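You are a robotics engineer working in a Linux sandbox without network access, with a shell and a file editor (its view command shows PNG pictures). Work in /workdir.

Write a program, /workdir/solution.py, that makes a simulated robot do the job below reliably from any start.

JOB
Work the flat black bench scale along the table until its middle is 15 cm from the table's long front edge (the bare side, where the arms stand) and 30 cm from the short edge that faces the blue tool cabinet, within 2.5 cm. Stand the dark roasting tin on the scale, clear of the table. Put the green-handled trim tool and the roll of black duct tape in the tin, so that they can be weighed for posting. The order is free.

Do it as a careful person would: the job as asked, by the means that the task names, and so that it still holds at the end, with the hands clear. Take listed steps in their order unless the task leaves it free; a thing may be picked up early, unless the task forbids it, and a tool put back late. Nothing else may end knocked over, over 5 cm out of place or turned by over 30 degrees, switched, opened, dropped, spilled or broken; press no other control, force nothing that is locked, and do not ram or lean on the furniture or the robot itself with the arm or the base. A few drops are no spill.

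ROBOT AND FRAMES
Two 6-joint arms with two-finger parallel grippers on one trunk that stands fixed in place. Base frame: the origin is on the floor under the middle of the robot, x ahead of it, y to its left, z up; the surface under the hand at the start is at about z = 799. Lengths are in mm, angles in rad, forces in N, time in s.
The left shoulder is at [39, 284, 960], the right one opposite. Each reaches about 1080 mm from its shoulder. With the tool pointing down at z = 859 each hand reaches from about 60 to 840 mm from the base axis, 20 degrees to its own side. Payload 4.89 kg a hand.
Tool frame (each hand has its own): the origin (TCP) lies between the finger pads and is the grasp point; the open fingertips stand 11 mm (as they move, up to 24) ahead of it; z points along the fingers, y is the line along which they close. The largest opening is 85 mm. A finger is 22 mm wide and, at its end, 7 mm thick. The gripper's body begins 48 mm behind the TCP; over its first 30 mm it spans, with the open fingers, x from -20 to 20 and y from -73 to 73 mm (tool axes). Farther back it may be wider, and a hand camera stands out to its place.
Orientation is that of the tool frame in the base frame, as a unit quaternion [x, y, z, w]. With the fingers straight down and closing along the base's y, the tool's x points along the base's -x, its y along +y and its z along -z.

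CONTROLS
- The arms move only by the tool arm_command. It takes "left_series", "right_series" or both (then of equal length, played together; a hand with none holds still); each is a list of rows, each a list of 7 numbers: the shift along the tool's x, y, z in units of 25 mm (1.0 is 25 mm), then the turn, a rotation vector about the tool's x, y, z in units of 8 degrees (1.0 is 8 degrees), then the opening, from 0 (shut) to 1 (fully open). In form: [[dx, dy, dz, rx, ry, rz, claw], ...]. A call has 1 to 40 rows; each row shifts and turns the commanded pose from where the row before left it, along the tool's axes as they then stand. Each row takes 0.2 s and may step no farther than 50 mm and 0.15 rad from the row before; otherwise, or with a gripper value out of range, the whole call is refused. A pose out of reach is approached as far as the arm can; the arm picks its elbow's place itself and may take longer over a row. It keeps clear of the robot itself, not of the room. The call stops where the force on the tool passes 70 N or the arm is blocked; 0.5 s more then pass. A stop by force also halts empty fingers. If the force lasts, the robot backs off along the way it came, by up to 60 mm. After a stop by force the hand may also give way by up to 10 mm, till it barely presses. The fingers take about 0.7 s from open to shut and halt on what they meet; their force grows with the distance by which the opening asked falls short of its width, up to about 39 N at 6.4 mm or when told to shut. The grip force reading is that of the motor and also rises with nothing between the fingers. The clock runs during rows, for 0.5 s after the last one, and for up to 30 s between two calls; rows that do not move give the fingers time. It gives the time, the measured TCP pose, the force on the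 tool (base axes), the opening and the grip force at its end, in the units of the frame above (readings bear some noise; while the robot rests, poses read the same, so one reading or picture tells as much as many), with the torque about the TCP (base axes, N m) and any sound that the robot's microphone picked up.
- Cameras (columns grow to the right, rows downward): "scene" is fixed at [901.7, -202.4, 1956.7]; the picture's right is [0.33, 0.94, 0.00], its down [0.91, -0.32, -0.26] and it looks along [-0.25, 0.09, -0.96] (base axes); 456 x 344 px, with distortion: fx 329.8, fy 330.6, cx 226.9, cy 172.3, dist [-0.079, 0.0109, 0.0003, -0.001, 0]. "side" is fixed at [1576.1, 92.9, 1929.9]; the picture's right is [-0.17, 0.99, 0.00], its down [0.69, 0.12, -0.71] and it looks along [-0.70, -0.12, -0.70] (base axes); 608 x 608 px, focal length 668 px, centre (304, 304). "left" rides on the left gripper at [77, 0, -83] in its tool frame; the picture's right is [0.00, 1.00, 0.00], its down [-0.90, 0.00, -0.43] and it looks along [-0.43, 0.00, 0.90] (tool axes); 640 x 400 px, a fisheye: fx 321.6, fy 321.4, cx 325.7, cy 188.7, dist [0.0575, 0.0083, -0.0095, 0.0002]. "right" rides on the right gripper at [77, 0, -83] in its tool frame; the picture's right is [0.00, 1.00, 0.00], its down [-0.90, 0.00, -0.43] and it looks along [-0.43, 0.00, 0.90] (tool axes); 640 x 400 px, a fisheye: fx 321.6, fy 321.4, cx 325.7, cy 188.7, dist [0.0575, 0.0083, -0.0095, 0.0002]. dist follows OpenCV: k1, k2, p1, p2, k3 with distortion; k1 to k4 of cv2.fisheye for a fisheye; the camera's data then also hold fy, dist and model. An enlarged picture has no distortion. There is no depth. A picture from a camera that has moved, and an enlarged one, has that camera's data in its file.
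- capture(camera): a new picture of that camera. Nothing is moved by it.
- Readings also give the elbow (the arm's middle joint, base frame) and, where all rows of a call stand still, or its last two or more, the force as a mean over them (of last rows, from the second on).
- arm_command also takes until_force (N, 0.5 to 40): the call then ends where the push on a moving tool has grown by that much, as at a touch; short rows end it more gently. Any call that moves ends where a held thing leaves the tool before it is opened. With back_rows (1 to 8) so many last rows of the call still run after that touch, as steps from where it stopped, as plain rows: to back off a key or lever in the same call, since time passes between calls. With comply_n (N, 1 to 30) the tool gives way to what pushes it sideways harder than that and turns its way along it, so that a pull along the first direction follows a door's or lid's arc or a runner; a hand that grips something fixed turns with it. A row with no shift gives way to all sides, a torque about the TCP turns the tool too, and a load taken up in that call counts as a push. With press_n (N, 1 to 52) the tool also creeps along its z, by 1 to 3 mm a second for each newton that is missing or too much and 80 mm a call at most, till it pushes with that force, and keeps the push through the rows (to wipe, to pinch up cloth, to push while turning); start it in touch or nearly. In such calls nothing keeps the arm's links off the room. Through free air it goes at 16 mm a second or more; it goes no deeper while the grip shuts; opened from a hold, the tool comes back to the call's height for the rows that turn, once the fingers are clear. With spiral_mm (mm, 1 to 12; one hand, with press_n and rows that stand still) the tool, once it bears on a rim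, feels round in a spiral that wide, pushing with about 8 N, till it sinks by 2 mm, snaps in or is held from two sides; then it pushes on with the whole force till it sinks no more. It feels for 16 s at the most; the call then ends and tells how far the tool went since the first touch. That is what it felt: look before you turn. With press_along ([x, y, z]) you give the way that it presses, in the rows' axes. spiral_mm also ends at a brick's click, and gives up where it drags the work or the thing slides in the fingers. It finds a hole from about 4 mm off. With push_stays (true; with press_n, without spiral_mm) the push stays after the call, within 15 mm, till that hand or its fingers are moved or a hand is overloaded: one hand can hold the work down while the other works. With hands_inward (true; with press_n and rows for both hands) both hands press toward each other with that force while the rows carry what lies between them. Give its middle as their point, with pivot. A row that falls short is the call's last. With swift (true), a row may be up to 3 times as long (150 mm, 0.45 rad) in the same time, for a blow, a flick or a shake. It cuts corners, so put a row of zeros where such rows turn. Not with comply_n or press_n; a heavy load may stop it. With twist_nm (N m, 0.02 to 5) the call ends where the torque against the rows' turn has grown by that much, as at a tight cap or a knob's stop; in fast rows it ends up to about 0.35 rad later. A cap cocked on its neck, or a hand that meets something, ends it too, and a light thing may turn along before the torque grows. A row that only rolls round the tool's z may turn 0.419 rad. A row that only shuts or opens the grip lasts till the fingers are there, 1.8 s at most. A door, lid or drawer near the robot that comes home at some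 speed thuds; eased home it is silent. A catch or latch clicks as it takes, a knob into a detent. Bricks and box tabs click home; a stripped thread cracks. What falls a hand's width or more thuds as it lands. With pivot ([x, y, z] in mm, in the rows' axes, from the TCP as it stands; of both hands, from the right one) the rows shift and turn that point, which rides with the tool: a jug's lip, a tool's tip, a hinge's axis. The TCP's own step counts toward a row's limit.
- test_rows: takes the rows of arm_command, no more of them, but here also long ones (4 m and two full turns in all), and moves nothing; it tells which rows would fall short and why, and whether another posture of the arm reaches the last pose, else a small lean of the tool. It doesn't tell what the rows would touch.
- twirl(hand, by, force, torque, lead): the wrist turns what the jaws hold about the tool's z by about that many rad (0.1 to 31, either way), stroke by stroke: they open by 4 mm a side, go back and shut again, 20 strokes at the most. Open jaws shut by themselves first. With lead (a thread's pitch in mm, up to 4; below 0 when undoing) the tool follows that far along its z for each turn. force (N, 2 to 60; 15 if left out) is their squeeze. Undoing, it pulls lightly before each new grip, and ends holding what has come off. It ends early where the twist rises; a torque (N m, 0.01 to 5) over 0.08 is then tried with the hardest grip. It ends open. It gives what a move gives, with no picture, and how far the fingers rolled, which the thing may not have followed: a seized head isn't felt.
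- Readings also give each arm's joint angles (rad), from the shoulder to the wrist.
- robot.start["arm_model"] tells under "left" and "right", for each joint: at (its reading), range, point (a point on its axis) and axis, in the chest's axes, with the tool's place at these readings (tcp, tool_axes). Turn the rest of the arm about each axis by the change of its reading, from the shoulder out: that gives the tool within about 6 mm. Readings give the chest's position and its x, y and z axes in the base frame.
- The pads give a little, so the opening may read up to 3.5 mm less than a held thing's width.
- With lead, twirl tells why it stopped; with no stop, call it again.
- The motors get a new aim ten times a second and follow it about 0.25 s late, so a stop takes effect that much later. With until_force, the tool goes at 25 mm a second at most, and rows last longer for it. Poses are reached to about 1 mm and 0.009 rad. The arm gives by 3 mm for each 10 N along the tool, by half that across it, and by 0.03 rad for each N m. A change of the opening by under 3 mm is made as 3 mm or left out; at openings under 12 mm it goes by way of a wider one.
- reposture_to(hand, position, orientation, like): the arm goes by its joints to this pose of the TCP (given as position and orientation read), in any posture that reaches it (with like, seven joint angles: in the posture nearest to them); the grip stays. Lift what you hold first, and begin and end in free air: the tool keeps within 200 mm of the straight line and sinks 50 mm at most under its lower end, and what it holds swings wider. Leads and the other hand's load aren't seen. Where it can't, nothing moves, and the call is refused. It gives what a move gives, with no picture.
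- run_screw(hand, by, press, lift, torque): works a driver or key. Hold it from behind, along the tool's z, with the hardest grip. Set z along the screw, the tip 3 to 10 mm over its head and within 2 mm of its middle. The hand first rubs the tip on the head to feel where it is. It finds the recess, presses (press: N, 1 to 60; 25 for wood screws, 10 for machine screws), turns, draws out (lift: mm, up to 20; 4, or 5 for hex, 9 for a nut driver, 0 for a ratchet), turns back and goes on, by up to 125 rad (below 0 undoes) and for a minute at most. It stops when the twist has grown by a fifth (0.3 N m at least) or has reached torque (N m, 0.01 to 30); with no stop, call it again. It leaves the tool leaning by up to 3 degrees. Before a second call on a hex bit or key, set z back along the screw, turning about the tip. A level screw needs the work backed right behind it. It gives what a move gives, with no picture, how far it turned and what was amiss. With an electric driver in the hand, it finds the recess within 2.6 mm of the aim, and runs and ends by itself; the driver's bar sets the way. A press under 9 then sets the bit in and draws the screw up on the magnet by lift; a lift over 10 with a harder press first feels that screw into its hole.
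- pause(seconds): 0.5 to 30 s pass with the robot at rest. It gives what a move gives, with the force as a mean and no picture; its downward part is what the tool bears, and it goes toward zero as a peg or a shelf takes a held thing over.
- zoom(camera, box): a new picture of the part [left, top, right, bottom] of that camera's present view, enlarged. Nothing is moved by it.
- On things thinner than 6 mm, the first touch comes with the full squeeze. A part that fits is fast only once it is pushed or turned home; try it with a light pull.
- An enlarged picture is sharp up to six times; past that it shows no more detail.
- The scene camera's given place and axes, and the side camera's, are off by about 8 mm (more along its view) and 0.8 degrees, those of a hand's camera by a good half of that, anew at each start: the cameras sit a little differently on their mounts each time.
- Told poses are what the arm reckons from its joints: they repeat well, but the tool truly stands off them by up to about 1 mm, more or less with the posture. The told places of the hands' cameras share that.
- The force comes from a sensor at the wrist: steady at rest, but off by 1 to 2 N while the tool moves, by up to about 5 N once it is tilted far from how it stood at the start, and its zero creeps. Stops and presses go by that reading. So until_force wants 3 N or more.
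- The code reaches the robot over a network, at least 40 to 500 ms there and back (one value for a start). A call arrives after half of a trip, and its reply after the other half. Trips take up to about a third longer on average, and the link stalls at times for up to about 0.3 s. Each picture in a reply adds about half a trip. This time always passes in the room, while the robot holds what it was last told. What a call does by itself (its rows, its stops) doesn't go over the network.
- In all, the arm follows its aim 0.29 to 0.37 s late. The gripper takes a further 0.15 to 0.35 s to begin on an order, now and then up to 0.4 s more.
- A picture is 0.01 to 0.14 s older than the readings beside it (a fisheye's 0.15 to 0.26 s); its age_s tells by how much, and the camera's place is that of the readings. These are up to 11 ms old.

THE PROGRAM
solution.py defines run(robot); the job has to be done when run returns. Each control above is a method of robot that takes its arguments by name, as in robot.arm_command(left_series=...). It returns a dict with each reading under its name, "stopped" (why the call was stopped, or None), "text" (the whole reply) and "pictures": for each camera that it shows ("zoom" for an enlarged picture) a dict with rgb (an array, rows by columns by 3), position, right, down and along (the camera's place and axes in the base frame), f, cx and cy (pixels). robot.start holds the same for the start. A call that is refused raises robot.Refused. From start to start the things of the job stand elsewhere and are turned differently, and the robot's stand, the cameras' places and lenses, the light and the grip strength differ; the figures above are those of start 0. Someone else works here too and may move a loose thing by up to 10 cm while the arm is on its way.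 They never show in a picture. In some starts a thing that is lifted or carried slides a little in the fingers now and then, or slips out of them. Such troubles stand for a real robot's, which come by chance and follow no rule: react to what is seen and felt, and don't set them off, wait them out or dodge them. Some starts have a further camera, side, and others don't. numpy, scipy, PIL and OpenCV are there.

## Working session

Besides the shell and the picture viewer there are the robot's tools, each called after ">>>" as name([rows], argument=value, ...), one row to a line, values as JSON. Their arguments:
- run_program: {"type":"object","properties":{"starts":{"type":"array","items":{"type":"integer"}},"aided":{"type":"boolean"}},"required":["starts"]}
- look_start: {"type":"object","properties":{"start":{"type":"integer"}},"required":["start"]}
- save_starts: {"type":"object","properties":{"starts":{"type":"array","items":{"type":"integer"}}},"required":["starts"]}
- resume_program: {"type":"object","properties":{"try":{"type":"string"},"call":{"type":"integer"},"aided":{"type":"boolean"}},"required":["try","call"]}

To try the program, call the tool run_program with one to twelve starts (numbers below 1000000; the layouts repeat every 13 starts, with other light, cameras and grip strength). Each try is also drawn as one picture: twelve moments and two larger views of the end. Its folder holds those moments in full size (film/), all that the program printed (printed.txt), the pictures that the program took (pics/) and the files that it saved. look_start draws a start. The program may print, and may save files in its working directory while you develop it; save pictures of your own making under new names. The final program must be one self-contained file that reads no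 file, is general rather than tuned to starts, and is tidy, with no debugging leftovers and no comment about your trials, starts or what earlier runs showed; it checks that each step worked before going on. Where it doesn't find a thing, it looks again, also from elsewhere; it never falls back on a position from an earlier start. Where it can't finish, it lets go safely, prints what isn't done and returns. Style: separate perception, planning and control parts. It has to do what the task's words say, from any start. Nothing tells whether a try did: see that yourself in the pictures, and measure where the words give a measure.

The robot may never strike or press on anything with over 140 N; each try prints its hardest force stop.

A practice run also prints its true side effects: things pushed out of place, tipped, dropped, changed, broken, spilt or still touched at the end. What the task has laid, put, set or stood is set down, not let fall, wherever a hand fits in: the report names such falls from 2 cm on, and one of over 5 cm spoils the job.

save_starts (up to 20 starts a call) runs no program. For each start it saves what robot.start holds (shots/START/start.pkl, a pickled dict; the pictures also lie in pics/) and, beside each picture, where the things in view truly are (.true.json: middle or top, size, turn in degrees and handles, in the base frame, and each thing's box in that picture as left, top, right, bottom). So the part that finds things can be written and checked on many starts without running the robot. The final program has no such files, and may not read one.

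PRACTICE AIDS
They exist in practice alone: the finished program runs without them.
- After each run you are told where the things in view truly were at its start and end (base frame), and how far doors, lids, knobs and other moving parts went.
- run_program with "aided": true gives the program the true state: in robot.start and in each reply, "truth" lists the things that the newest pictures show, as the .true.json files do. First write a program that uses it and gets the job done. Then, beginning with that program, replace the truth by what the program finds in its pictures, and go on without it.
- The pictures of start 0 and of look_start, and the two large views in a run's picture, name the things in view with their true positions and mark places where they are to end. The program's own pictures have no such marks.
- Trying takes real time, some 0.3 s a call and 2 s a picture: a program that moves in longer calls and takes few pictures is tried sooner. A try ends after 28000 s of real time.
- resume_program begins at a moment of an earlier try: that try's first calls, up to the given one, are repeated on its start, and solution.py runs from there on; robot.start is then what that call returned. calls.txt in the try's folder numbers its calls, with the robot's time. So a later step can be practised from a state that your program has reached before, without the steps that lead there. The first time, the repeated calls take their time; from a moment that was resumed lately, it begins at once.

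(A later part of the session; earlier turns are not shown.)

```bash
cd /workdir && ls && wc -l src/*.py && cat mk.sh tr.sh && cat src/p1_base.py src/p2_view.py
```

```text
__pycache__
cam0.py
dev.py
ed.py
lib0.py
m1.py
mk.sh
mont.py
mounts.pkl
ov.py
pics
runs
shots
show.py
solution.py
src
src_onehand
start0
t1.py
t10.py
t2.py
t3.py
t4.py
t5.py
t6.pkl
t6.py
t7.py
t8.py
t9.py
tr.sh
v
  191 src/p1_base.py
  155 src/p2_view.py
  270 src/p3_find.py
  263 src/p4_plan.py
   99 src/p5_control.py
  420 src/p6_job.py
   69 src/x_dev.py
 1467 total
#!/bin/sh
# mk.sh [dev] [extra file]: build solution.py
cd /workdir
cat src/p*.py > solution.py
[ "$1" = dev ] && cat src/x_dev.py >> solution.py
[ -n "$2" ] && cat "$2" >> solution.py
python3 -m py_compile solution.py && python3 -c "import solution" && wc -l solution.py
#!/bin/sh
# tr.sh RUN [width]: short trace (no free moves)
grep -v "capture\| test every\| [RL] [0-9]*  \[.*w [4-8][0-9]\.[0-9] g[0-9]* $" /workdir/runs/$1/trace.txt | cut -c1-${2:-180}
"""Slide the bench scale to its place, stand the roasting tin on it, and lay the trim tool and the tape in the tin.

Parts: shapes and geometry, perception, planning, control, and the job that ties them together.
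Lengths are in mm, angles in rad, forces in N, all in the robot's base frame unless said otherwise.
"""
import copy
import itertools
import math
from collections import Counter
from dataclasses import dataclass

import cv2
import numpy as np
from scipy.optimize import least_squares
from scipy.spatial.transform import Rotation

# ======================================================================================================
# Shapes and geometry
# ======================================================================================================

DEG = math.pi / 180
UP = np.array([0.0, 0.0, 1.0])
HANDS = ("left", "right")

NOMINAL_SURFACE = 799.0
MAT_THICKNESS = 3.0
# Corner frame: where the front edge and the short edge by the cabinet would meet; x runs away from the front edge.
TABLE_CORNER, TABLE_BEVEL = 30.0, 8.0
GOAL_FROM_CORNER = (150.0, 300.0)
GOAL_TOLERANCE = 25.0

# Scale frame: the middle of its top; x runs from the display to the far end.
SCALE_HALF, SCALE_CORNER, SCALE_HEIGHT = (110.0, 85.0), 22.0, 18.0
DISPLAY_X, DISPLAY_HALF = -86.0, (12.5, 31.0)
# Tin frame: the middle of its rim; x runs across it, y along it.
TIN_HALF, TIN_CORNER, TIN_HEIGHT, TIN_FLANGE, TIN_FLOOR = (100.0, 148.0), 38.0, 50.0, 10.0, 4.0
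TIN_INSIDE_HALF, TIN_INSIDE_CORNER, TIN_FOOT_INSET = (83.0, 130.0), 22.0, 16.0
# Tape frame: the middle of its upper face.
TAPE_RADIUS, CORE_OUTER, CORE_INNER, TAPE_HEIGHT = 58.0, 41.6, 38.0, 49.0
# Trim tool frame: on its axis in the middle of the handle, level as it lies; x runs toward the fork.
TOOL_PROFILE = np.array([(-64, 7.0), (-61, 12.5), (-53, 15.3), (-38, 16.5), (-2, 16.5), (13, 15.5), (28, 13.0),
                         (38, 12.8), (55, 14.3), (61, 13.5), (62, 9.0), (69, 10.5), (77, 5.0), (79, 2.4),
                         (147, 2.4), (182, 9.5), (190, 9.0)])
TOOL_AXIS_HEIGHT, TOOL_AXIS_SLOPE = 15.0, -0.025
# Its green patches: the middle and half the length along the axis, and the angle round it from the top.
TOOL_PATCHES = ([(-10.2, 30.2, angle * DEG) for angle in (-125, -55, 55, 125)]
                + [(45.2, 8.8, angle * DEG) for angle in (-125, -55, 0, 55, 125, 180)])

FULL_OPENING = 85.0


def heading(angle):
    return np.array([math.cos(angle), math.sin(angle), 0.0])


def wrap(angle, period=2 * math.pi):
    return (angle + period / 2) % period - period / 2


def unit(v):
    return v / (np.linalg.norm(v, axis=-1, keepdims=True) + 1e-12)


def bearing(direction):
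    return math.atan2(direction[1], direction[0])


def turn(vector):
    return Rotation.from_rotvec(vector).as_matrix()


def swing(a, b):
    """Rotation vector of the shortest turn from direction a to direction b."""
    axis = np.cross(a, b)
    return unit(axis) * math.atan2(np.linalg.norm(axis), a @ b)


def flat_distance(a, b):
    return math.hypot(a[0] - b[0], a[1] - b[1])


def at_height(point, z):
    return np.array([point[0], point[1], z], float)


@dataclass
class Pose:
    p: np.ndarray
    R: np.ndarray

    @staticmethod
    def level(point, yaw=0.0):
        return Pose(np.array(point, float), turn(UP * yaw))

    def __matmul__(self, other):
        return Pose(self.to_world(other.p), self.R @ other.R)

    def inverse(self):
        return Pose(-self.R.T @ self.p, self.R.T)

    def to_world(self, points):
        return np.asarray(points, float) @ self.R.T + self.p

    def to_local(self, points):
        return (np.asarray(points, float) - self.p) @ self.R

    def moved(self, shift):
        return Pose(self.p + shift, self.R)

    def at_height(self, z):
        return Pose(at_height(self.p, z), self.R)

    def backed(self, distance):
        return self.moved(-self.R[:, 2] * distance)

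    def levelled(self):
        return Pose.level(self.p, self.yaw)

    @property
    def yaw(self):
        return bearing(self.R[:, 0])

    @property
    def tilt(self):
        return math.acos(min(1.0, abs(self.R[2, 2])))


HAND_DOWN = np.diag([-1.0, 1.0, -1.0])


def hand_pose(point, yaw, lean=(0.0, 0.0, 0.0)):
    """Fingers down, the camera looking toward `yaw`, the wrist leant along the level vector `lean` by its length."""
    return Pose(np.array(point, float), turn(np.cross(UP, lean)) @ turn(UP * yaw) @ HAND_DOWN)


def yaw_and_lean(pose):
    """The inverse of hand_pose."""
    tip = swing(UP, -pose.R[:, 2])
    return Pose(pose.p, turn(-tip) @ pose.R @ HAND_DOWN).yaw, np.cross(tip, UP)


def fingertip_reach(opening):
    """How far the fingertips stand ahead of the TCP; they swing on a parallel linkage."""
    return math.sqrt(57.0 ** 2 - (opening / 2 - 5.5) ** 2) - 32.5


def gripper_boxes(opening):
    """Rough boxes (low corner, high corner) round the fingers and their links, in the tool frame."""
    tip, gap = fingertip_reach(opening), opening / 2
    one_side = [((-12, gap - 1, tip - 40), (12, gap + 9, tip + 1)),
                ((-12, gap + 3, tip - 55), (12, gap + 17, tip - 12)),
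                ((-20, gap - 4, tip - 58), (20, gap + 26, tip - 36)),
                ((-20, gap * 0.55 + 2, -62), (20, gap * 0.6 + 46, tip - 50)),
                ((-20, 6, -90), (20, 74, -52))]
    return one_side + [((a[0], -b[1], a[2]), (b[0], -a[1], b[2])) for a, b in one_side]


WRIST_BOXES = [((-42, -42, -140), (42, 42, -48)), ((-60, -60, -320), (60, 60, -140)), ((35, -25, -130), (105, 25, -60))]


def rounded_rectangle(half, radius, spacing):
    """Points on the outline at z = 0, and their outward normals."""
    points, normals = [], []
    for quarter in range(4):
        out, along = heading(quarter * math.pi / 2), heading((quarter + 1) * math.pi / 2)
        depth, span = half[quarter % 2], half[1 - quarter % 2] - radius
        count = int(2 * span / spacing)
        for k in range(count):
            points.append(out * depth + along * span * ((2 * k + 1) / count - 1))
            normals.append(out)
        count = round(radius * math.pi / 2 / spacing)
        for k in range(count):
            normals.append(heading((quarter + (k + 0.5) / count) * math.pi / 2))
            points.append(out * (depth - radius) + along * span + normals[-1] * radius)
    return np.array(points), np.array(normals)


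def circle(radius, spacing):
    return rounded_rectangle((radius, radius), radius, spacing)


def distance_outside(points, half, radius):
    """Signed distance of local points from a rounded rectangle; negative inside it."""
    q = np.abs(np.asarray(points)[..., :2]) - (np.array(half) - radius)
    return np.linalg.norm(np.maximum(q, 0), axis=-1) + np.minimum(q.max(axis=-1), 0) - radius


def tool_radius(x):
    return np.interp(x, TOOL_PROFILE[:, 0], TOOL_PROFILE[:, 1])


# ======================================================================================================
# Perception: pictures and the calibration of the hands' cameras
# ======================================================================================================

class Grid:
    """A level raster: rows run along the base's x, columns along its y."""

    def __init__(self, low, high, cell):
        self.low, self.cell = np.array(low[:2], float), cell
        self.shape = tuple(int((high[k] - low[k]) / cell) + 1 for k in range(2))

    @staticmethod
    def around(point, reach, cell):
        return Grid(np.array(point[:2]) - reach, np.array(point[:2]) + reach, cell)

    def point(self, row, column, z):
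        row, column = np.broadcast_arrays(row, column)
        return np.stack([self.low[0] + row * self.cell, self.low[1] + column * self.cell, np.full(row.shape, z)], -1)

    def points(self, z):
        return self.point(*np.indices(self.shape), z)


class View:
    """One picture with its camera; `hidden` marks the pixels that the robot's hands cover."""

    def __init__(self, picture, hands=(), own=None, mount=None):
        self.lens, self.hands, self.own = picture, hands, own
        self.rgb = np.asarray(picture["rgb"], np.float32)
        axes = np.stack([picture[key] for key in ("right", "down", "along")], axis=1)
        self.told = Pose(np.array(picture["position"], float), axes)
        self.remount(np.zeros(6) if mount is None else mount)

    def remount(self, mount):
        self.camera = self.told @ Pose(mount[:3], turn(mount[3:]))
        self.hidden = np.zeros(self.rgb.shape[:2], np.uint8)
        lattice = np.array(list(itertools.product(np.linspace(0, 1, 5), repeat=3)))
        for name, pose, opening in self.hands:
            for low, high in gripper_boxes(opening) + ([] if name == self.own else WRIST_BOXES):
                self.hide(pose.to_world(np.array(low) + lattice * np.subtract(high, low)))

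    def hide(self, points):
        pixels, ahead = self.project(points)
        if ahead.sum() > 2:
            outline = cv2.convexHull(pixels[ahead].round().astype(np.int32))
            cv2.fillConvexPoly(self.hidden, outline, 1)
            cv2.polylines(self.hidden, [outline], True, 1, 7)

    def behind(self, things):
        """This view with what the things (shape, pose) cover marked as hidden too."""
        view = copy.copy(self)
        view.hidden = self.hidden.copy()
        for shape, pose in things:
            view.hide(pose.to_world(shape.hull))
        return view

    def project(self, points):
        """Pixels of the points, and which of them lie in the lens's field."""
        x, y, z = np.moveaxis(self.camera.to_local(points), -1, 0)
        r = np.hypot(x, y) + 1e-9
        angle = np.arctan2(r, z)
        model, k = self.lens.get("model"), self.lens.get("dist")
        if model == "fisheye":
            a2 = angle * angle
            gain = angle * (1 + a2 * (k[0] + a2 * (k[1] + a2 * (k[2] + a2 * k[3])))) / r
            u, v, ahead = x * gain, y * gain, angle < 78 * DEG
        else:
            ahead = angle < 55 * DEG
            u, v = np.where(ahead, x / np.maximum(z, 1), 0), np.where(ahead, y / np.maximum(z, 1), 0)
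            if model:
                r2 = u * u + v * v
                gain = 1 + r2 * (k[0] + r2 * (k[1] + r2 * k[4]))
                u, v = (u * gain + 2 * k[2] * u * v + k[3] * (r2 + 2 * u * u),
                        v * gain + k[2] * (r2 + 2 * v * v) + 2 * k[3] * u * v)
        lens = self.lens
        pixels = np.stack([lens["cx"] + lens["f"] * u, lens["cy"] + lens.get("fy", lens["f"]) * v], -1)
        return pixels - 0.5, ahead

    def sample(self, points):
        """Colours at a two-dimensional array of points, and which of them are seen."""
        pixels, ahead = self.project(points)
        pixels = pixels.astype(np.float32)
        colours = cv2.remap(self.rgb, pixels, None, cv2.INTER_LINEAR, borderMode=cv2.BORDER_REPLICATE)
        hidden = cv2.remap(self.hidden, pixels, None, cv2.INTER_NEAREST, borderValue=1)
        return colours, ahead & (hidden == 0)

    def overhead(self, grid, z):
        """The picture as seen from straight above, true for whatever lies at height z."""
        fine = Grid(grid.low - grid.cell / 4, grid.low + (np.array(grid.shape) - 0.6) * grid.cell, grid.cell / 2)
        colours, seen = self.sample(fine.points(z))
        size = grid.shape[::-1]
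        return (cv2.resize(colours, size, interpolation=cv2.INTER_AREA),
                cv2.resize(seen.astype(np.float32), size, interpolation=cv2.INTER_AREA) > 0.99)


def match_patches(first, second, z):
    """Pairs of points at height z under which the two views show the same patch of texture."""
    patch, search = 9, 20
    grid = Grid.around((first.camera.p + second.camera.p) / 2, 330, 1.5)
    greys, usable = [], []
    for view in (first, second):
        colours, seen = view.overhead(grid, z)
        grey = cv2.GaussianBlur(colours.mean(axis=2), (0, 0), 0.8)
        greys.append(grey - cv2.GaussianBlur(grey, (0, 0), 5))
        seen &= np.linalg.norm(grid.points(z) - view.camera.p, axis=-1) < 1.7 * (view.camera.p[2] - z)
        usable.append(cv2.erode(seen.astype(np.uint8), np.ones((2 * patch + 7,) * 2, np.uint8)))
    both, rim = usable[0] & usable[1], patch + search
    both[:rim], both[-rim:], both[:, :rim], both[:, -rim:] = 0, 0, 0, 0
    corners = cv2.goodFeaturesToTrack(np.arcsinh(greys[0] / 6), 400, 0.01, 7, mask=both, blockSize=7)
    pairs = []
    for column, row in [] if corners is None else corners[:, 0].astype(int):
        score = cv2.matchTemplate(greys[1][row - rim:row + rim + 1, column - rim:column + rim + 1],
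                                  greys[0][row - patch:row + patch + 1, column - patch:column + patch + 1],
                                  cv2.TM_CCOEFF_NORMED)
        i, j = np.unravel_index(score.argmax(), score.shape)
        if score[i, j] > 0.7 and 0 < i < 2 * search and 0 < j < 2 * search:
            di, dj = peak_offset(*score[i - 1:i + 2, j]), peak_offset(*score[i, j - 1:j + 2])
            pairs.append((grid.point(row, column, z), grid.point(row + i + di - search, column + j + dj - search, z)))
    return np.array(pairs).reshape(-1, 2, 3)


def peak_offset(before, at, after):
    return np.clip(0.5 * (before - after) / np.minimum(before - 2 * at + after, -1e-9), -0.5, 0.5)


def calibrate_mount(views, surface):
    """How a hand's camera truly sits on its mount (shift, turn), from its views of a patterned, level surface."""
    rays = []
    for first, second in itertools.combinations(views, 2):
        pairs = match_patches(first, second, surface)
        if len(pairs):
            rays.append([(v.told, unit(v.camera.to_local(pairs[:, k]))) for k, v in enumerate((first, second))])
    if sum(len(pair[0][1]) for pair in rays) < 40:
        return np.zeros(6)

    def misfit(x, softness):
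        mount, gaps = Pose(x[:3], turn(x[3:])), []
        for pair in rays:
            hits = []
            for told, directions in pair:
                camera = told @ mount
                along = directions @ camera.R.T
                hits.append(camera.p + along * ((surface - camera.p[2]) / along[:, 2:]))
            gaps.append((hits[0] - hits[1])[:, :2])
        gaps = np.concatenate(gaps)
        size = (gaps ** 2).sum(axis=1, keepdims=True) / softness ** 2 + 1e-12
        soft = gaps / softness * np.sqrt(np.log1p(size) / size)
        return np.concatenate([0.4 * soft.ravel(), x[:3] / 4, x[3:] / (0.45 * DEG)])

    x = np.zeros(6)
    for softness in (8.0, 3.0, 1.2):
        x = least_squares(misfit, x, args=(softness,), x_scale=[1, 1, 1, 0.003, 0.003, 0.003]).x
    return x
```

```bash
cd /workdir && cat src/p3_find.py
```

```text
# ======================================================================================================
# Perception: finding things by their edges
# ======================================================================================================

# What the inside of an edge looks like, as weights on the outward change of the log of red, green and blue.
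DARK, LIGHT, WARM, COOL, GREEN, WHITE = range(6)
CUES = np.array([(0.33, 0.33, 0.33), (-0.33, -0.33, -0.33), (-0.9, 0.0, 0.9),
                 (0.7, 0.0, -1.1), (0.3, -0.7, 0.4), (1.5, 0.0, -1.9)], np.float32)


def log_colour(rgb):
    return np.log(rgb + 14)


@dataclass
class Edges:
    """Points on a thing's edges, their outward normals, the edges' directions there, and their cues."""
    points: np.ndarray
    normals: np.ndarray
    tangents: np.ndarray
    cues: np.ndarray

    @staticmethod
    def flat(outline, cue, shift=(0, 0, 0)):
        points, normals = outline
        return Edges(points + shift, normals, np.cross(UP, normals), np.full(len(points), cue))

    @staticmethod
    def join(*parts):
        return Edges(*(np.concatenate(column) for column in zip(*(vars(part).values() for part in parts))))

    def pick(self, which):
        return Edges(*(column[which] for column in vars(self).values()))

    def inset(self, inward, down):
        return Edges(self.points - self.normals * inward - UP * down, self.normals, self.tangents, self.cues)

    def slant(self, eye):
        """How far outside each edge the eye stands, as a share of its height above it."""
        return ((eye - self.points) * self.normals).sum(axis=1) / max(eye[2], 1.0)


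def corner_edges(eye):
    table = Edges.flat(rounded_rectangle((500, 500), TABLE_CORNER, 7), WHITE, (500, 500, -TABLE_BEVEL))
    return table.pick((table.points[:, 0] < 250) & (table.points[:, 1] < 320))


def scale_edges(eye):
    top = Edges.flat(rounded_rectangle(SCALE_HALF, SCALE_CORNER, 7), DARK)
    side_shows = top.slant(eye) > 0.15
    return Edges.join(top.pick(~side_shows), top.inset(2, SCALE_HEIGHT - 3).pick(side_shows),
                      Edges.flat(rounded_rectangle(DISPLAY_HALF, 1, 4), LIGHT, (DISPLAY_X, 0, 0)))


def tin_edges(eye):
    rim = Edges.flat(rounded_rectangle(TIN_HALF, TIN_CORNER, 9), DARK)
    slant, depth = rim.slant(eye), TIN_HEIGHT - 2
    side_shows = slant > TIN_FOOT_INSET / depth
    flange_shows = (slant > -1.5) & (slant < (0.7 if eye[2] < 120 else 0.1))
    return Edges.join(rim.pick(~side_shows), rim.inset(TIN_FOOT_INSET, depth).pick(side_shows),
                      rim.inset(TIN_FLANGE, 0).pick(flange_shows))


def tape_edges(eye):
    return Edges.join(Edges.flat(circle(TAPE_RADIUS, 5), COOL), Edges.flat(circle(CORE_OUTER, 4), WARM))


def tool_outline(eye, x, cue):
    """The outline that the trim tool, nearly a body of revolution, shows to the eye at these places on its axis."""
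    radius, slope = tool_radius(x), tool_radius(x + 0.5) - tool_radius(x - 0.5)
    toward = unit(eye * [0, 1, 1])
    cosine = (radius + slope * (eye[0] - x)) / math.hypot(eye[1], eye[2])
    beside = np.sqrt(np.maximum(0, 1 - cosine ** 2))[:, None] * np.cross([1, 0, 0], toward)
    for out in (cosine[:, None] * toward + beside, cosine[:, None] * toward - beside):
        points = x[:, None] * [1, 0, TOOL_AXIS_SLOPE] + radius[:, None] * out
        normals = unit(out - slope[:, None] * [1, 0, 0])
        yield Edges(points, normals, unit(np.cross(normals, eye - points)), np.full(len(x), cue)).pick(abs(cosine) < 1)


def tool_patch(eye, middle, half_length, angle):
    """The border of one green patch on the handle, as far as it faces the eye."""
    girth, half_width = 15.0, 3.7
    flat, flat_normals = rounded_rectangle((half_length, half_width), half_width, 3.0)
    x, angle = flat[:, 0] + middle, angle + flat[:, 1] / girth
    out = np.stack([0 * x, np.sin(angle), np.cos(angle)], axis=1)
    points = x[:, None] * [1, 0, TOOL_AXIS_SLOPE] + tool_radius(x)[:, None] * out
    normals = flat_normals * [1, 0, 0] + flat_normals[:, 1:2] * np.cross(out, [1, 0, 0])
    facing = (unit(eye - points) * out).sum(axis=1) > 0.3
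    return Edges(points, normals, np.cross(out, normals), np.full(len(x), GREEN)).pick(facing)


def tool_edges(eye):
    return Edges.join(*tool_outline(eye, np.array([-63.5, -62.5, -61.5, -60, -57, -54, -50, -46, 24, 28, 32]), DARK),
                      *tool_outline(eye, np.arange(86, 182, 4.0), LIGHT),
                      *(tool_patch(eye, *patch) for patch in TOOL_PATCHES))


def prism(outline, depth):
    return np.concatenate([outline[0], outline[0] - UP * depth])


@dataclass(eq=False)
class Shape:
    """A thing's edges, points round its body, its origin's height as it stands, and how it is searched for."""
    name: str
    edges: callable
    hull: np.ndarray
    height: float
    cell: float
    yaws: np.ndarray


ANY_YAW = np.arange(0, 360, 4) * DEG
TOOL_HULL = np.array([(x, r * math.sin(a), r * math.cos(a)) for x, r in TOOL_PROFILE for a in ANY_YAW[::9]])
CORNER = Shape("table's corner", corner_edges, np.zeros((1, 3)), 0.0, 3.0, np.arange(-14, 15, 2) * DEG)
SCALE = Shape("scale", scale_edges, prism(rounded_rectangle(SCALE_HALF, SCALE_CORNER, 20), SCALE_HEIGHT),
              SCALE_HEIGHT, 3.0, ANY_YAW)
TIN = Shape("tin", tin_edges, np.concatenate([rounded_rectangle(TIN_HALF, TIN_CORNER, 20)[0],
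                                              rounded_rectangle(TIN_INSIDE_HALF, 20, 20)[0] - UP * TIN_HEIGHT]),
            TIN_HEIGHT, 3.5, ANY_YAW[:45])
TAPE = Shape("tape", tape_edges, prism(circle(TAPE_RADIUS, 15), TAPE_HEIGHT), TAPE_HEIGHT, 2.0, np.zeros(1))
TOOL = Shape("trim tool", tool_edges, TOOL_HULL, TOOL_AXIS_HEIGHT, 2.0, ANY_YAW)


@dataclass
class Sighting:
    """A fitted pose, the share of the edges in view that the picture bears out, and the share that is in view."""
    pose: Pose
    fit: float
    seen: float


def edge_responses(view, grid, z, cues, directions):
    """For each cue and each outward direction, how much each cell of the grid looks like such an edge."""
    colours, seen = view.overhead(grid, z)
    seen = cv2.erode(seen.astype(np.uint8), np.ones((5, 5), np.uint8))
    responses = {}
    for cue in cues:
        slope = np.dstack(np.gradient(cv2.GaussianBlur(log_colour(colours) @ CUES[cue], (0, 0), 0.7)))
        slope *= (seen / (np.linalg.norm(slope, axis=2) + 0.05))[..., None]
        slope = cv2.GaussianBlur(slope, (0, 0), 1.0)
        responses[cue] = [(slope @ (100 * heading(2 * math.pi * k / directions)[:2])).astype(np.int16)
                          for k in range(directions)]
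    return responses


def guess_poses(shape, view, middle, reach, count):
    """The likeliest level poses of the shape within `reach` of `middle`, at its height."""
    edges, directions = shape.edges(UP * 1e4), 16
    rim = int(np.linalg.norm(edges.points, axis=1).max() / shape.cell) + 1
    grid = Grid.around(middle, reach + rim * shape.cell, shape.cell)
    responses = edge_responses(view, grid, middle[2], np.unique(edges.cues), directions)
    rows, columns = grid.shape[0] - 2 * rim, grid.shape[1] - 2 * rim
    scores = np.zeros((len(shape.yaws), rows, columns), np.int16)
    for score, yaw in zip(scores, shape.yaws):
        cells = np.round(edges.points @ turn(UP * yaw)[:2].T / shape.cell).astype(int) + rim
        facing = np.round((np.arctan2(edges.normals[:, 1], edges.normals[:, 0]) + yaw) * directions / (2 * math.pi))
        for (i, j), cue, k in zip(cells, edges.cues, facing.astype(int) % directions):
            score += responses[cue][k][i:i + rows, j:j + columns]
    poses = []
    for _ in range(count):
        k, i, j = np.unravel_index(scores.argmax(), scores.shape)
        poses.append(Pose.level(grid.point(i + rim, j + rim, middle[2]), shape.yaws[k]))
        scores[np.abs(wrap(shape.yaws - shape.yaws[k])) < 30 * DEG, max(0, i - 6):i + 7, max(0, j - 6):j + 7] = -1
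    return poses


def match_edges(shape, view, pose, reach):
    """For each edge point in view: the plane through the camera in which the picture shows that edge.

    Gives the local points, the planes' normals scaled to give pixels, the edges' strengths, and the share in view.
    """
    edges = shape.edges(pose.to_local(view.camera.p))
    points, normals = pose.to_world(edges.points), edges.normals @ pose.R.T
    tangents = edges.tangents @ pose.R.T
    pixel = np.linalg.norm(points - view.camera.p, axis=1) / view.lens["f"]
    across = unit(np.cross(tangents, points - view.camera.p))
    across *= np.sign((across * normals).sum(axis=1))[:, None]
    span = max(3.0, reach / np.median(pixel))
    steps = np.arange(-math.ceil(span) - 3, math.ceil(span) + 3.1, 0.5)
    probes = points[:, None] + (across * pixel[:, None])[:, None] * steps[:, None]
    profile, seen = 0, True
    for sideways in (-1.2, 0, 1.2):
        colours, visible = view.sample(probes + (tangents * pixel[:, None] * sideways)[:, None])
        profile, seen = profile + (log_colour(colours) * CUES[edges.cues][:, None]).sum(axis=2) / 3, seen & visible
    rise = cv2.filter2D(profile, -1, np.array([[-1, -2, -3, -3, -2, 0, 2, 3, 3, 2, 1]], np.float32) / 11)
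    clear = cv2.erode(seen.astype(np.uint8), np.ones((1, 9), np.uint8)) > 0
    peak = (rise >= np.roll(rise, 1, axis=1)) & (rise > np.roll(rise, -1, axis=1)) & (np.abs(steps) <= span) & clear
    strength = np.where(peak, np.maximum(rise, 0) / (np.abs(rise) + 0.12), 0)
    best = (strength * (1 - 0.5 * (steps / span) ** 2)).argmax(axis=1).clip(1, len(steps) - 2)
    each = np.arange(len(points))
    offset = steps[best] + 0.5 * peak_offset(*(rise[each, best + k] for k in (-1, 0, 1)))
    planes = unit(np.cross(tangents, points + across * (pixel * offset)[:, None] - view.camera.p)) / pixel[:, None]
    in_view = clear[:, len(steps) // 2]
    return edges.points[in_view], planes[in_view], strength[each, best][in_view], in_view.mean()


# How far a fit may leave its start: sideways, in height, and in tilt.
STANDING, HELD, CHECKED = (20.0, 5.0, 1.5 * DEG), (20.0, 15.0, 12 * DEG), (3.0, 1.0, 0.5 * DEG)


def refine(shape, view, start, reach, freedom):
    """Fit the shape's pose to the view, from a start whose edges are off by up to `reach`."""
    sideways, lift, tilt = freedom
    spread = np.array([sideways, sideways, lift, tilt, tilt, sideways / 100 if len(shape.yaws) > 1 else 1e-4])

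    def posed(x):
        return Pose(start.p + x[:3], turn(x[3:]) @ start.R)

    def gaps(x):
        return ((posed(x).to_world(points) - view.camera.p) * planes).sum(axis=1)

    x, nudges = np.zeros(6), np.diag([0.1, 0.1, 0.1, 1e-3, 1e-3, 1e-3])
    for share in (1, 1, 0.6, 0.35, 0.2, 0.1, 0.1):
        points, planes, strength, seen = match_edges(shape, view, posed(x), reach * share)
        if len(points) < 12:
            return Sighting(start, 0.0, 0.0)
        for _ in range(4):
            gap = gaps(x)
            slope = np.stack([(gaps(x + nudge) - gap) / nudge.sum() for nudge in nudges], axis=1)
            softness = max(1.0, 1.5 * np.median(np.abs(gap)))
            weight = 0.3 * strength ** 2 / (softness ** 2 + gap ** 2)
            x -= np.linalg.solve(slope.T * weight @ slope + np.diag(spread ** -2.0),
                                 slope.T * weight @ gap + x / spread ** 2)
    near = np.abs(gaps(x)) < np.maximum(1.8, np.linalg.norm(planes, axis=1))
    return Sighting(posed(x), float(np.mean(near * np.clip(strength / 0.5, 0, 1))), seen)


def best_of(sightings):
    return max(sightings, key=lambda sighting: sighting.fit * sighting.seen ** 0.3)


def search(shape, view, middle, reach):
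    """The best sighting of the shape standing within `reach` of `middle`, at about its height."""
    best = best_of([refine(shape, view, guess, 7, STANDING) for guess in guess_poses(shape, view, middle, reach, 5)])
    # A fit can lock on to the wrong one of two parallel edges, so its neighbours are tried too.
    for _ in range(2):
        starts = [Pose.level(best.pose.to_world(9 * heading(k * math.pi / 2)), best.pose.yaw) for k in range(4)]
        best = best_of([best] + [refine(shape, view, start, 4, STANDING) for start in starts])
    if best.fit < 0.85 and shape in (TAPE, TOOL, TIN):
        propped = refine(shape, view, best.pose, 10, HELD)
        best = propped if propped.fit > best.fit + 0.1 and propped.pose.tilt < 25 * DEG else best
    return best


def search_held(shape, view, hand, expected):
    """The best sighting of a thing in the hand at this pose; it may have slid or swung since it was last seen."""
    slides = [Pose(np.array(shift, float), turn(np.array(spin) * DEG)) for shift, spin in (
        ((10, 0, 0), (0, 0, 0)), ((-10, 0, 0), (0, 0, 0)), ((20, 0, 0), (0, 0, 0)), ((-20, 0, 0), (0, 0, 0)),
        ((0, 0, 9), (0, 0, 0)), ((0, 0, 0), (7, 0, 0)), ((0, 0, 0), (-7, 0, 0)), ((0, 0, 0), (0, 8, 0)),
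        ((0, 0, 0), (0, -8, 0)))]
    best = refine(shape, view, expected, 8, HELD)
    for _ in range(3):
        before = best
        best = best_of([best] + [refine(shape, view, hand @ slide @ hand.inverse() @ best.pose, 8, HELD)
                                 for slide in slides])
        if best.fit < before.fit + 0.02:
            break
    return best


def clutter(view, points):
    """From 0 to 1, how unlike the surface round them the view is at these points; dark counts most."""
    around, seen = view.sample(Grid.around(points.mean(axis=(0, 1)), 150, 5).points(points[..., 2].mean()))
    usual = np.median(log_colour(around[seen]).mean(axis=-1)) if seen.any() else 0.0
    colours, seen = view.sample(points)
    change = log_colour(colours).mean(axis=-1) - usual
    return np.where(seen, np.clip(-2 * change - 0.7, 0, 1) + np.clip(2 * change - 0.6, 0, 0.4), 0.15)
```

```bash
cd /workdir && cat src/p4_plan.py src/p5_control.py
```

```text
# ======================================================================================================
# Planning
# ======================================================================================================

ARM_BASE = {"left": np.array([60.0, 420.0, 0.0]), "right": np.array([60.0, -420.0, 0.0])}
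WRIST_BEHIND, WRIST_ASIDE, WRIST_RANGE = 242.0, 133.0, 160 * DEG
CAMERA_PLACE, SIGHT_LINE = np.array([77.0, 0.0, -83.0]), np.array([-0.27, 0.0, 0.96])

PARKED = {"left": hand_pose((400, 560, 1150), 0), "right": hand_pose((400, -660, 1150), 0)}
SURVEY = {"right": [hand_pose((330, -400, 1150), 0), hand_pose((720, -420, 1080), 0),
                    hand_pose((760, -380, 1020), 90 * DEG, (0, 0.3, 0)),
                    hand_pose((760, -440, 1020), -80 * DEG, (0, -0.3, 0))],
          "left": [hand_pose((350, 330, 1150), 0), hand_pose((700, 250, 1080), 0),
                   hand_pose((760, 200, 1020), -90 * DEG, (0, -0.3, 0)),
                   hand_pose((760, 250, 1020), 80 * DEG, (0, 0.3, 0))]}
SWEEP = [(x, y) for x in (450, 800) for y in (-550, -200, 150, 500)]

# Heights above the table: over everything that stands near the work, and where fingertips begin to feel their way.
TRAVEL_HEIGHT, HOVER_HEIGHT = 150.0, 90.0
# Places on the bare strip, in the corner's frame.
TOUCH_SPOT, TIN_STAGE, TOOL_REFUGE = (80.0, 90.0, 0.0), (145.0, 700.0, 0.0), (150.0, 1100.0, 0.0)

PUSH_GAP, PUSH_BAND, FINGER_HALF_WIDTH = 8.0, (112.0, 180.0), 11.0
# The tin stands across the scale, far enough from the display's end to spare the tare button.
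TIN_ON_SCALE = (25.0, 0.0, TIN_HEIGHT)
TIN_PINCH, TIN_LEAN, TIN_LIFT = np.array([92.0, 90.0, -14.0]), 14 * DEG, 42.0
TOOL_BUTT_IN_TIN, TOOL_FORK_IN_TIN = np.array([-4.0, 124.0, 0.0]), np.array([62.0, -120.0, 0.0])
TAPE_PINCH = (48.0, 0.0, -11.0)
WALL_SLOPE = 0.17


def arm_heading(hand, pose):
    wrist = pose.backed(WRIST_BEHIND).p - ARM_BASE[hand]
    aside = math.asin(min(1.0, WRIST_ASIDE / math.hypot(wrist[0], wrist[1])))
    return bearing(wrist) + (aside if hand == "left" else -aside)


def wrist_angle(hand, pose):
    return wrap(yaw_and_lean(pose)[0] - arm_heading(hand, pose))


def wrist_allows(hand, poses):
    """Whether the wrist stays within its range through these closely spaced poses."""
    angles = np.array([wrist_angle(hand, pose) for pose in poses])
    return np.abs(angles).max() < WRIST_RANGE and np.abs(np.diff(angles, prepend=angles[0])).max() < math.pi


def sweep_between(hand, a, b):
    """The turn about the vertical from one pose of the hand to another, the way that the wrist's range allows."""
    return wrist_angle(hand, b) - wrist_angle(hand, a) + wrap(arm_heading(hand, b) - arm_heading(hand, a))


def steps_between(hand, a, b, step, spin):
    turning = abs(sweep_between(hand, a, b)) + np.linalg.norm(yaw_and_lean(b)[1] - yaw_and_lean(a)[1])
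    return max(1, math.ceil(np.linalg.norm(b.p - a.p) / step), math.ceil(turning / spin))


def interpolate(hand, a, b, steps):
    (yaw, lean), (_, last_lean), sweep = yaw_and_lean(a), yaw_and_lean(b), sweep_between(hand, a, b)
    return [hand_pose(a.p + (b.p - a.p) * t, yaw + sweep * t, lean + (last_lean - lean) * t)
            for t in np.linspace(0, 1, steps + 1)]


def viewpoint(hand, point, yaw, distance):
    """The hand's pose that shows the point above the fingers in its picture; it leans where the reach is short."""
    def aimed(lean):
        pose = hand_pose((0, 0, 0), yaw, lean)
        return pose.moved(point - pose.to_world(CAMERA_PLACE + SIGHT_LINE * distance))

    outward = at_height(aimed(np.zeros(3)).p - ARM_BASE[hand], 0)
    reach = np.linalg.norm(outward)
    return aimed(unit(outward) * np.clip((np.clip(reach, 280, 760) - reach) / (distance + 160), -0.6, 0.6))


def hover(pose, table):
    """The pose drawn back along the fingers until their tips are above all that stands near."""
    return pose.backed(max(45.0, (table + HOVER_HEIGHT + 20 - pose.p[2]) / abs(pose.R[2, 2])))


def tipped(pose, angle):
    """The hand turned about the line along which its fingers close."""
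    return pose @ Pose(np.zeros(3), turn(np.array([0.0, angle, 0.0])))


@dataclass
class Transfer:
    """One way to move a thing: the thing as it stands, the hands' poses at it, and the thing's poses on its way."""
    label: tuple
    thing: Pose
    grasps: dict
    route: list

    def hands_for(self, pose):
        return {hand: pose @ self.thing.inverse() @ grasp for hand, grasp in self.grasps.items()}


def by_cost(options):
    return [option for _, option in sorted(options, key=lambda pair: pair[0])]


def plan_pushes(scale, corner, goal):
    """Straight pushes that bring the scale nearer to the goal, best first: both open fingers flat on one side.

    A push is cut short where the scale would leave the bare strip between the front edge and the mat.
    """
    depth, options = corner.to_local(scale.p)[0], []
    for side in range(4):
        inward = -heading(scale.yaw + side * math.pi / 2)
        length, deeper = (goal - scale.p) @ inward, inward @ corner.R[:, 0]
        room = PUSH_BAND[1] - depth if deeper > 0 else depth - PUSH_BAND[0]
        length = min(length, room / max(abs(deeper), 0.01))
        spot = scale.p - inward * (SCALE_HALF[side % 2] + FINGER_HALF_WIDTH + PUSH_GAP)
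        for flip, lean in itertools.product((0, math.pi), (0.0, 22 * DEG)) if length > 2 else ():
            height = corner.p[2] + 6 + fingertip_reach(FULL_OPENING) + FINGER_HALF_WIDTH * math.sin(lean)
            start = hand_pose(at_height(spot, height), bearing(-inward) + flip, inward * lean)
            push = Transfer((side, lean), scale, {"right": start}, [scale.moved(inward * (length + PUSH_GAP))])
            options.append((10 * flip + 150 * lean - length, push))
    return by_cost(options)


def crowds(tin, scale):
    """Whether the tin, with its handles, leaves the fingers too little room round the scale."""
    return distance_outside(tin.to_local(scale.to_world(SCALE.hull)), np.add(TIN_HALF, (0, 25)), TIN_CORNER).min() < 45


def half_turned(pose):
    return pose @ Pose.level((0, 0, 0), math.pi)


def aligned(tin, yaw):
    """The tin's pose, told the one of its two ways that is nearer to this yaw."""
    return tin if abs(wrap(tin.yaw - yaw)) < math.pi / 2 else half_turned(tin)


def glide(start, end):
    """Level poses from start to end, with little turn between one and the next."""
    sweep = wrap(end.yaw - start.yaw)
    return [Pose.level(start.p + (end.p - start.p) * t, start.yaw + sweep * t)
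            for t in np.linspace(0, 1, 2 + int(abs(sweep) / (10 * DEG)))]


def wall_pinch(tin, side, along, facing, tip):
    """The hand's pose on one of the tin's long walls, leaning as the wall does."""
    upright = hand_pose(TIN_PINCH * (side, along, 1), facing * math.pi / 2, (side * TIN_LEAN, 0, 0))
    return tipped(tin @ upright, tip * 12 * DEG)


def plan_lift(tin, seat, table):
    """Ways for both hands to carry the tin low to its seat; they pinch the long walls near opposite corners."""
    seat = aligned(seat, 0)
    tin = aligned(tin, seat.yaw)
    if abs(wrap(seat.yaw - tin.yaw)) > 45 * DEG:
        return []
    height = max(table + TIN_HEIGHT + TIN_LIFT, tin.p[2] + 20)
    route = glide(tin.at_height(height), seat.at_height(height)) + [seat]
    return [Transfer(("lift", facing), tin,
                     {"left": wall_pinch(tin, 1, 1, facing, 0), "right": wall_pinch(tin, -1, -1, -1, tip)}, route)
            for tip in (0, 1, -1) for facing in (-1, 1)]


def plan_slide(tin, seat):
    """Ways for the left hand to slide the tin over the table to its seat and turn it there; best first."""
    options = []
    for end, side, facing, tip in itertools.product((seat, half_turned(seat)), (1, -1), (1, -1), (0, 1, -1)):
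        route = [tin.moved(UP * 2)] + glide(Pose.level(end.p + UP * 2, tin.yaw), end.moved(UP * 2)) + [end]
        options.append((abs(wrap(end.yaw - tin.yaw)) + 4 * abs(tip),
                        Transfer(("slide", side), tin, {"left": wall_pinch(tin, side, 0, facing, tip)}, route)))
    return by_cost(options)


def gap_to_walls(tin, points, height):
    """How far the points are from the tin's walls, this high above its floor."""
    return WALL_SLOPE * height - distance_outside(tin.to_local(points), TIN_INSIDE_HALF, TIN_INSIDE_CORNER)


def gap_to_tool(tool, points):
    x = np.arange(TOOL_PROFILE[0, 0], TOOL_PROFILE[-1, 0], 4.0)
    axis = tool.to_world(x[:, None] * [1, 0, 0])
    return (np.linalg.norm(points[..., None, :2] - axis[:, :2], axis=-1) - tool_radius(x)).min(axis=-1)


def tool_seats(tin, tape):
    """The slanting places for the trim tool that leave a corner of the tin to the tape; best first."""
    options = []
    for mirror in itertools.product((1, -1), (1, -1), (1,)):
        butt, fork = TOOL_BUTT_IN_TIN * mirror, TOOL_FORK_IN_TIN * mirror
        origin = (butt + fork) / 2 - unit(fork - butt) * TOOL_PROFILE[[0, -1], 0].mean()
        seat = tin @ Pose.level(at_height(origin, TIN_FLOOR + TOOL_AXIS_HEIGHT - TIN_HEIGHT), bearing(fork - butt))
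        crowding = 0 if tape is None else max(0, TAPE_RADIUS + 5 - gap_to_tool(seat, tape.p))
        options.append((crowding + abs(wrap(seat.yaw + math.pi / 2)), seat))
    return by_cost(options)


def tape_seat(tin, tool):
    """The place in the tin that leaves the tape most room, and how much that is."""
    spots = tin.to_world(Grid.around((0, 0), 100, 1.5).points(TIN_FLOOR + TAPE_HEIGHT - TIN_HEIGHT).reshape(-1, 3))
    spots = spots[gap_to_walls(tin, spots, 0) > TAPE_RADIUS + 3]
    room = np.minimum(gap_to_walls(tin, spots, 0), gap_to_tool(tool, spots)) - TAPE_RADIUS
    return spots[room.argmax()], room.max()


def carry_height(shape, tin):
    """The height of the thing's origin at which it passes over the tin's rim and all that lies on the way."""
    return tin.p[2] + 28 + shape.height


def finger_patch(hand, near, far, half_width):
    """Points beside the hand's middle, on the side of its y axis, at the level of its TCP."""
    level = hand_pose(hand.p, yaw_and_lean(hand)[0])
    x, y = np.meshgrid(np.linspace(-half_width, half_width, 9), np.linspace(near, far, 9))
    return level.to_world(np.stack([x, y, 0 * x], axis=-1))


def plan_tool(tool, view, tin, tape, corner):
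    """Ways to take the trim tool across its handle and bring it over the bare strip to the tin; best first."""
    height, options = carry_height(TOOL, tin), []
    stage = at_height(corner.to_world(TIN_STAGE), height)
    for (rank, seat), x, flip, tip in itertools.product(enumerate(tool_seats(tin, tape)), (4, -10, -24, 18),
                                                        (0, math.pi), (0, 1, -1)):
        grasp = tipped(hand_pose(tool.to_world((x, 0, 0)) + UP * (11 + 2 * abs(tip)), tool.yaw + flip), tip * 20 * DEG)
        in_way = max(clutter(view, finger_patch(grasp.moved(-UP * 11), side * 21, side * 34, 14)).mean()
                     for side in (1, -1))
        route = [tool.levelled().at_height(height), Pose.level(stage, seat.yaw), seat.at_height(height), seat]
        options.append((4 * in_way + abs(x - 4) / 40 + flip / 3 + 2 * abs(tip) + 3 * rank,
                        Transfer((x,), tool, {"left": grasp}, route)))
    return by_cost(options)


def plan_tape(tape, view, tin, tool):
    """Ways to pinch the tape's wall where nothing stands beside it and to bring it to the tin; best first."""
    spot, height, options = tape_seat(tin, tool)[0], carry_height(TAPE, tin), []
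    directions = np.arange(24) * 15 * DEG
    fingers = spot + np.array([heading(angle) for angle in directions]) * (TAPE_RADIUS + 16)
    room = np.minimum(gap_to_walls(tin, fingers, 20) - 10, gap_to_tool(tool, fingers))
    ends = directions[np.argsort(-room)[:3]]
    for angle, facing in itertools.product(directions, (1, -1)):
        start = tape @ Pose.level((0, 0, 0), angle - tape.yaw)
        upright = start @ hand_pose(TAPE_PINCH, -facing * math.pi / 2)
        in_way = sum(clutter(view, finger_patch(upright, facing * near, facing * far, width)).mean()
                     for near, far, width in ((16, 36, 16), (16, 75, 30)))
        for (rank, end), tip in itertools.product(enumerate(ends), (0, 15, -15, 28, -28)):
            seat = Pose.level(spot, end)
            route = [start.levelled().at_height(height), seat.at_height(height), seat]
            cost = 5 * in_way + abs(wrap(end - angle)) / 6 + abs(wrist_angle("right", upright)) / 10
            transfer = Transfer((round(angle / (60 * DEG)),), start, {"right": tipped(upright, tip * DEG)}, route)
            options.append((cost + rank / 5 + abs(tip) / 20, transfer))
    return by_cost(options)


def stands_on(tin, scale):
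    """Whether the tin stands level on the scale, above the table and off the tare button."""
    x, y, z = scale.levelled().to_local(tin.p)
    return (13 < x < 55 and abs(y) < 35 and abs(z - TIN_HEIGHT) < 8 and tin.tilt < 3 * DEG
            and abs(wrap(tin.yaw - scale.yaw, math.pi)) < 12 * DEG)


def lies_in(shape, pose, tin):
    """Whether all of the thing is within the tin's rim, and it reaches well down into the tin."""
    body = tin.to_local(pose.to_world(shape.hull))
    lowest_allowed = -TIN_HEIGHT / 2
    return distance_outside(body, TIN_HALF, TIN_CORNER).max() < -4 and body[:, 2].min() < lowest_allowed


# ======================================================================================================
# Control
# ======================================================================================================

# The longest step and turn of one row.
COARSE, BRISK, CAREFUL, SLOW, GENTLE = (150.0, 0.6), (45.0, 0.14), (26.0, 0.09), (10.0, 0.04), (3.0, 0.02)
MOST_ROWS = 40


class Setback(Exception):
    """A step did not work out."""


class Arms:
    """The two arms, moved from station to station; a station gives the pose of one hand or of both."""

    def __init__(self, robot):
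        self.robot, self.readings = robot, dict(robot.start)
        self.opening = {hand: FULL_OPENING for hand in HANDS}

    def call(self, control, **arguments):
        try:
            reply = getattr(self.robot, control)(**arguments)
        except self.robot.Refused as refusal:
            raise Setback(f"the robot refused a call ({refusal})") from refusal
        self.readings.update(reply)
        return reply

    def pose(self, hand):
        return Pose(np.array(self.readings[f"{hand}_position"], float),
                    Rotation.from_quat(self.readings[f"{hand}_orientation"]).as_matrix())

    def width(self, hand):
        return self.readings[f"{hand}_width"]

    def rows(self, stations, pace):
        """For each hand that the stations name, the rows that take it through them."""
        now = {hand: self.pose(hand) for station in stations for hand in station}
        rows = {hand: [] for hand in now}
        for station in stations:
            then = {**now, **station}
            steps = max(steps_between(hand, now[hand], then[hand], *pace) for hand in now)
            for hand in now:
                poses = interpolate(hand, now[hand], then[hand], steps)
                rows[hand] += [self.row(hand, a.inverse() @ b) for a, b in zip(poses, poses[1:])]
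            now = then
        return rows

    def row(self, hand, step):
        spin = Rotation.from_matrix(step.R).as_rotvec()
        return [*(step.p / 25).tolist(), *(spin / (8 * DEG)).tolist(), self.opening[hand] / FULL_OPENING]

    def play(self, rows, **options):
        """Run the rows; gives why they were stopped, or None."""
        for first in range(0, max(map(len, rows.values())), MOST_ROWS):
            series = {f"{hand}_series": part[first:first + MOST_ROWS] for hand, part in rows.items()}
            stopped = self.call("arm_command", **series, **options)["stopped"]
            if stopped:
                return stopped
        return None

    def can_reach(self, stations):
        series = {f"{hand}_series": part for hand, part in self.rows(stations, COARSE).items()}
        try:
            return "fall short" not in self.call("test_rows", **series)["text"]
        except Setback:
            return False

    def move(self, *stations, pace=BRISK):
        stopped = self.play(self.rows(stations, pace))
        if stopped:
            raise Setback(f"a move was cut short ({stopped})")

    def feel(self, station, force):
        """Go slowly toward the station until a hand meets this force; gives how far short of it the hands stay."""
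        self.play(self.rows([station], GENTLE), until_force=force)
        return max(float(np.linalg.norm(target.p - self.pose(hand).p)) for hand, target in station.items())

    def grip(self, hands, opening):
        if any(self.opening[hand] != opening for hand in hands):
            self.opening.update(dict.fromkeys(hands, opening))
            self.play({hand: [self.row(hand, Pose.level((0, 0, 0)))] for hand in hands})

    def travel(self, hand, target, safe_height):
        """Take the empty hand to the target: up first, then across, and down last."""
        here = self.pose(hand)
        if np.linalg.norm(target.p - here.p) < 5 and np.abs(target.R - here.R).max() < 0.03:
            return
        poses = [here.backed((safe_height - here.p[2]) / abs(here.R[2, 2]))] if here.p[2] < safe_height - 5 else []
        poses += [target.at_height(safe_height)] if target.p[2] < safe_height - 5 else []
        self.move(*({hand: pose} for pose in [*poses, target]))

    def picture(self, hand, mount):
        """A picture from the hand's camera, taken once the arms have come to rest."""
        self.call("pause", seconds=0.5)
        hands = [(name, self.pose(name), self.width(name)) for name in HANDS]
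        return View(self.call("capture", camera=hand)["pictures"][hand], hands, hand, mount)
```

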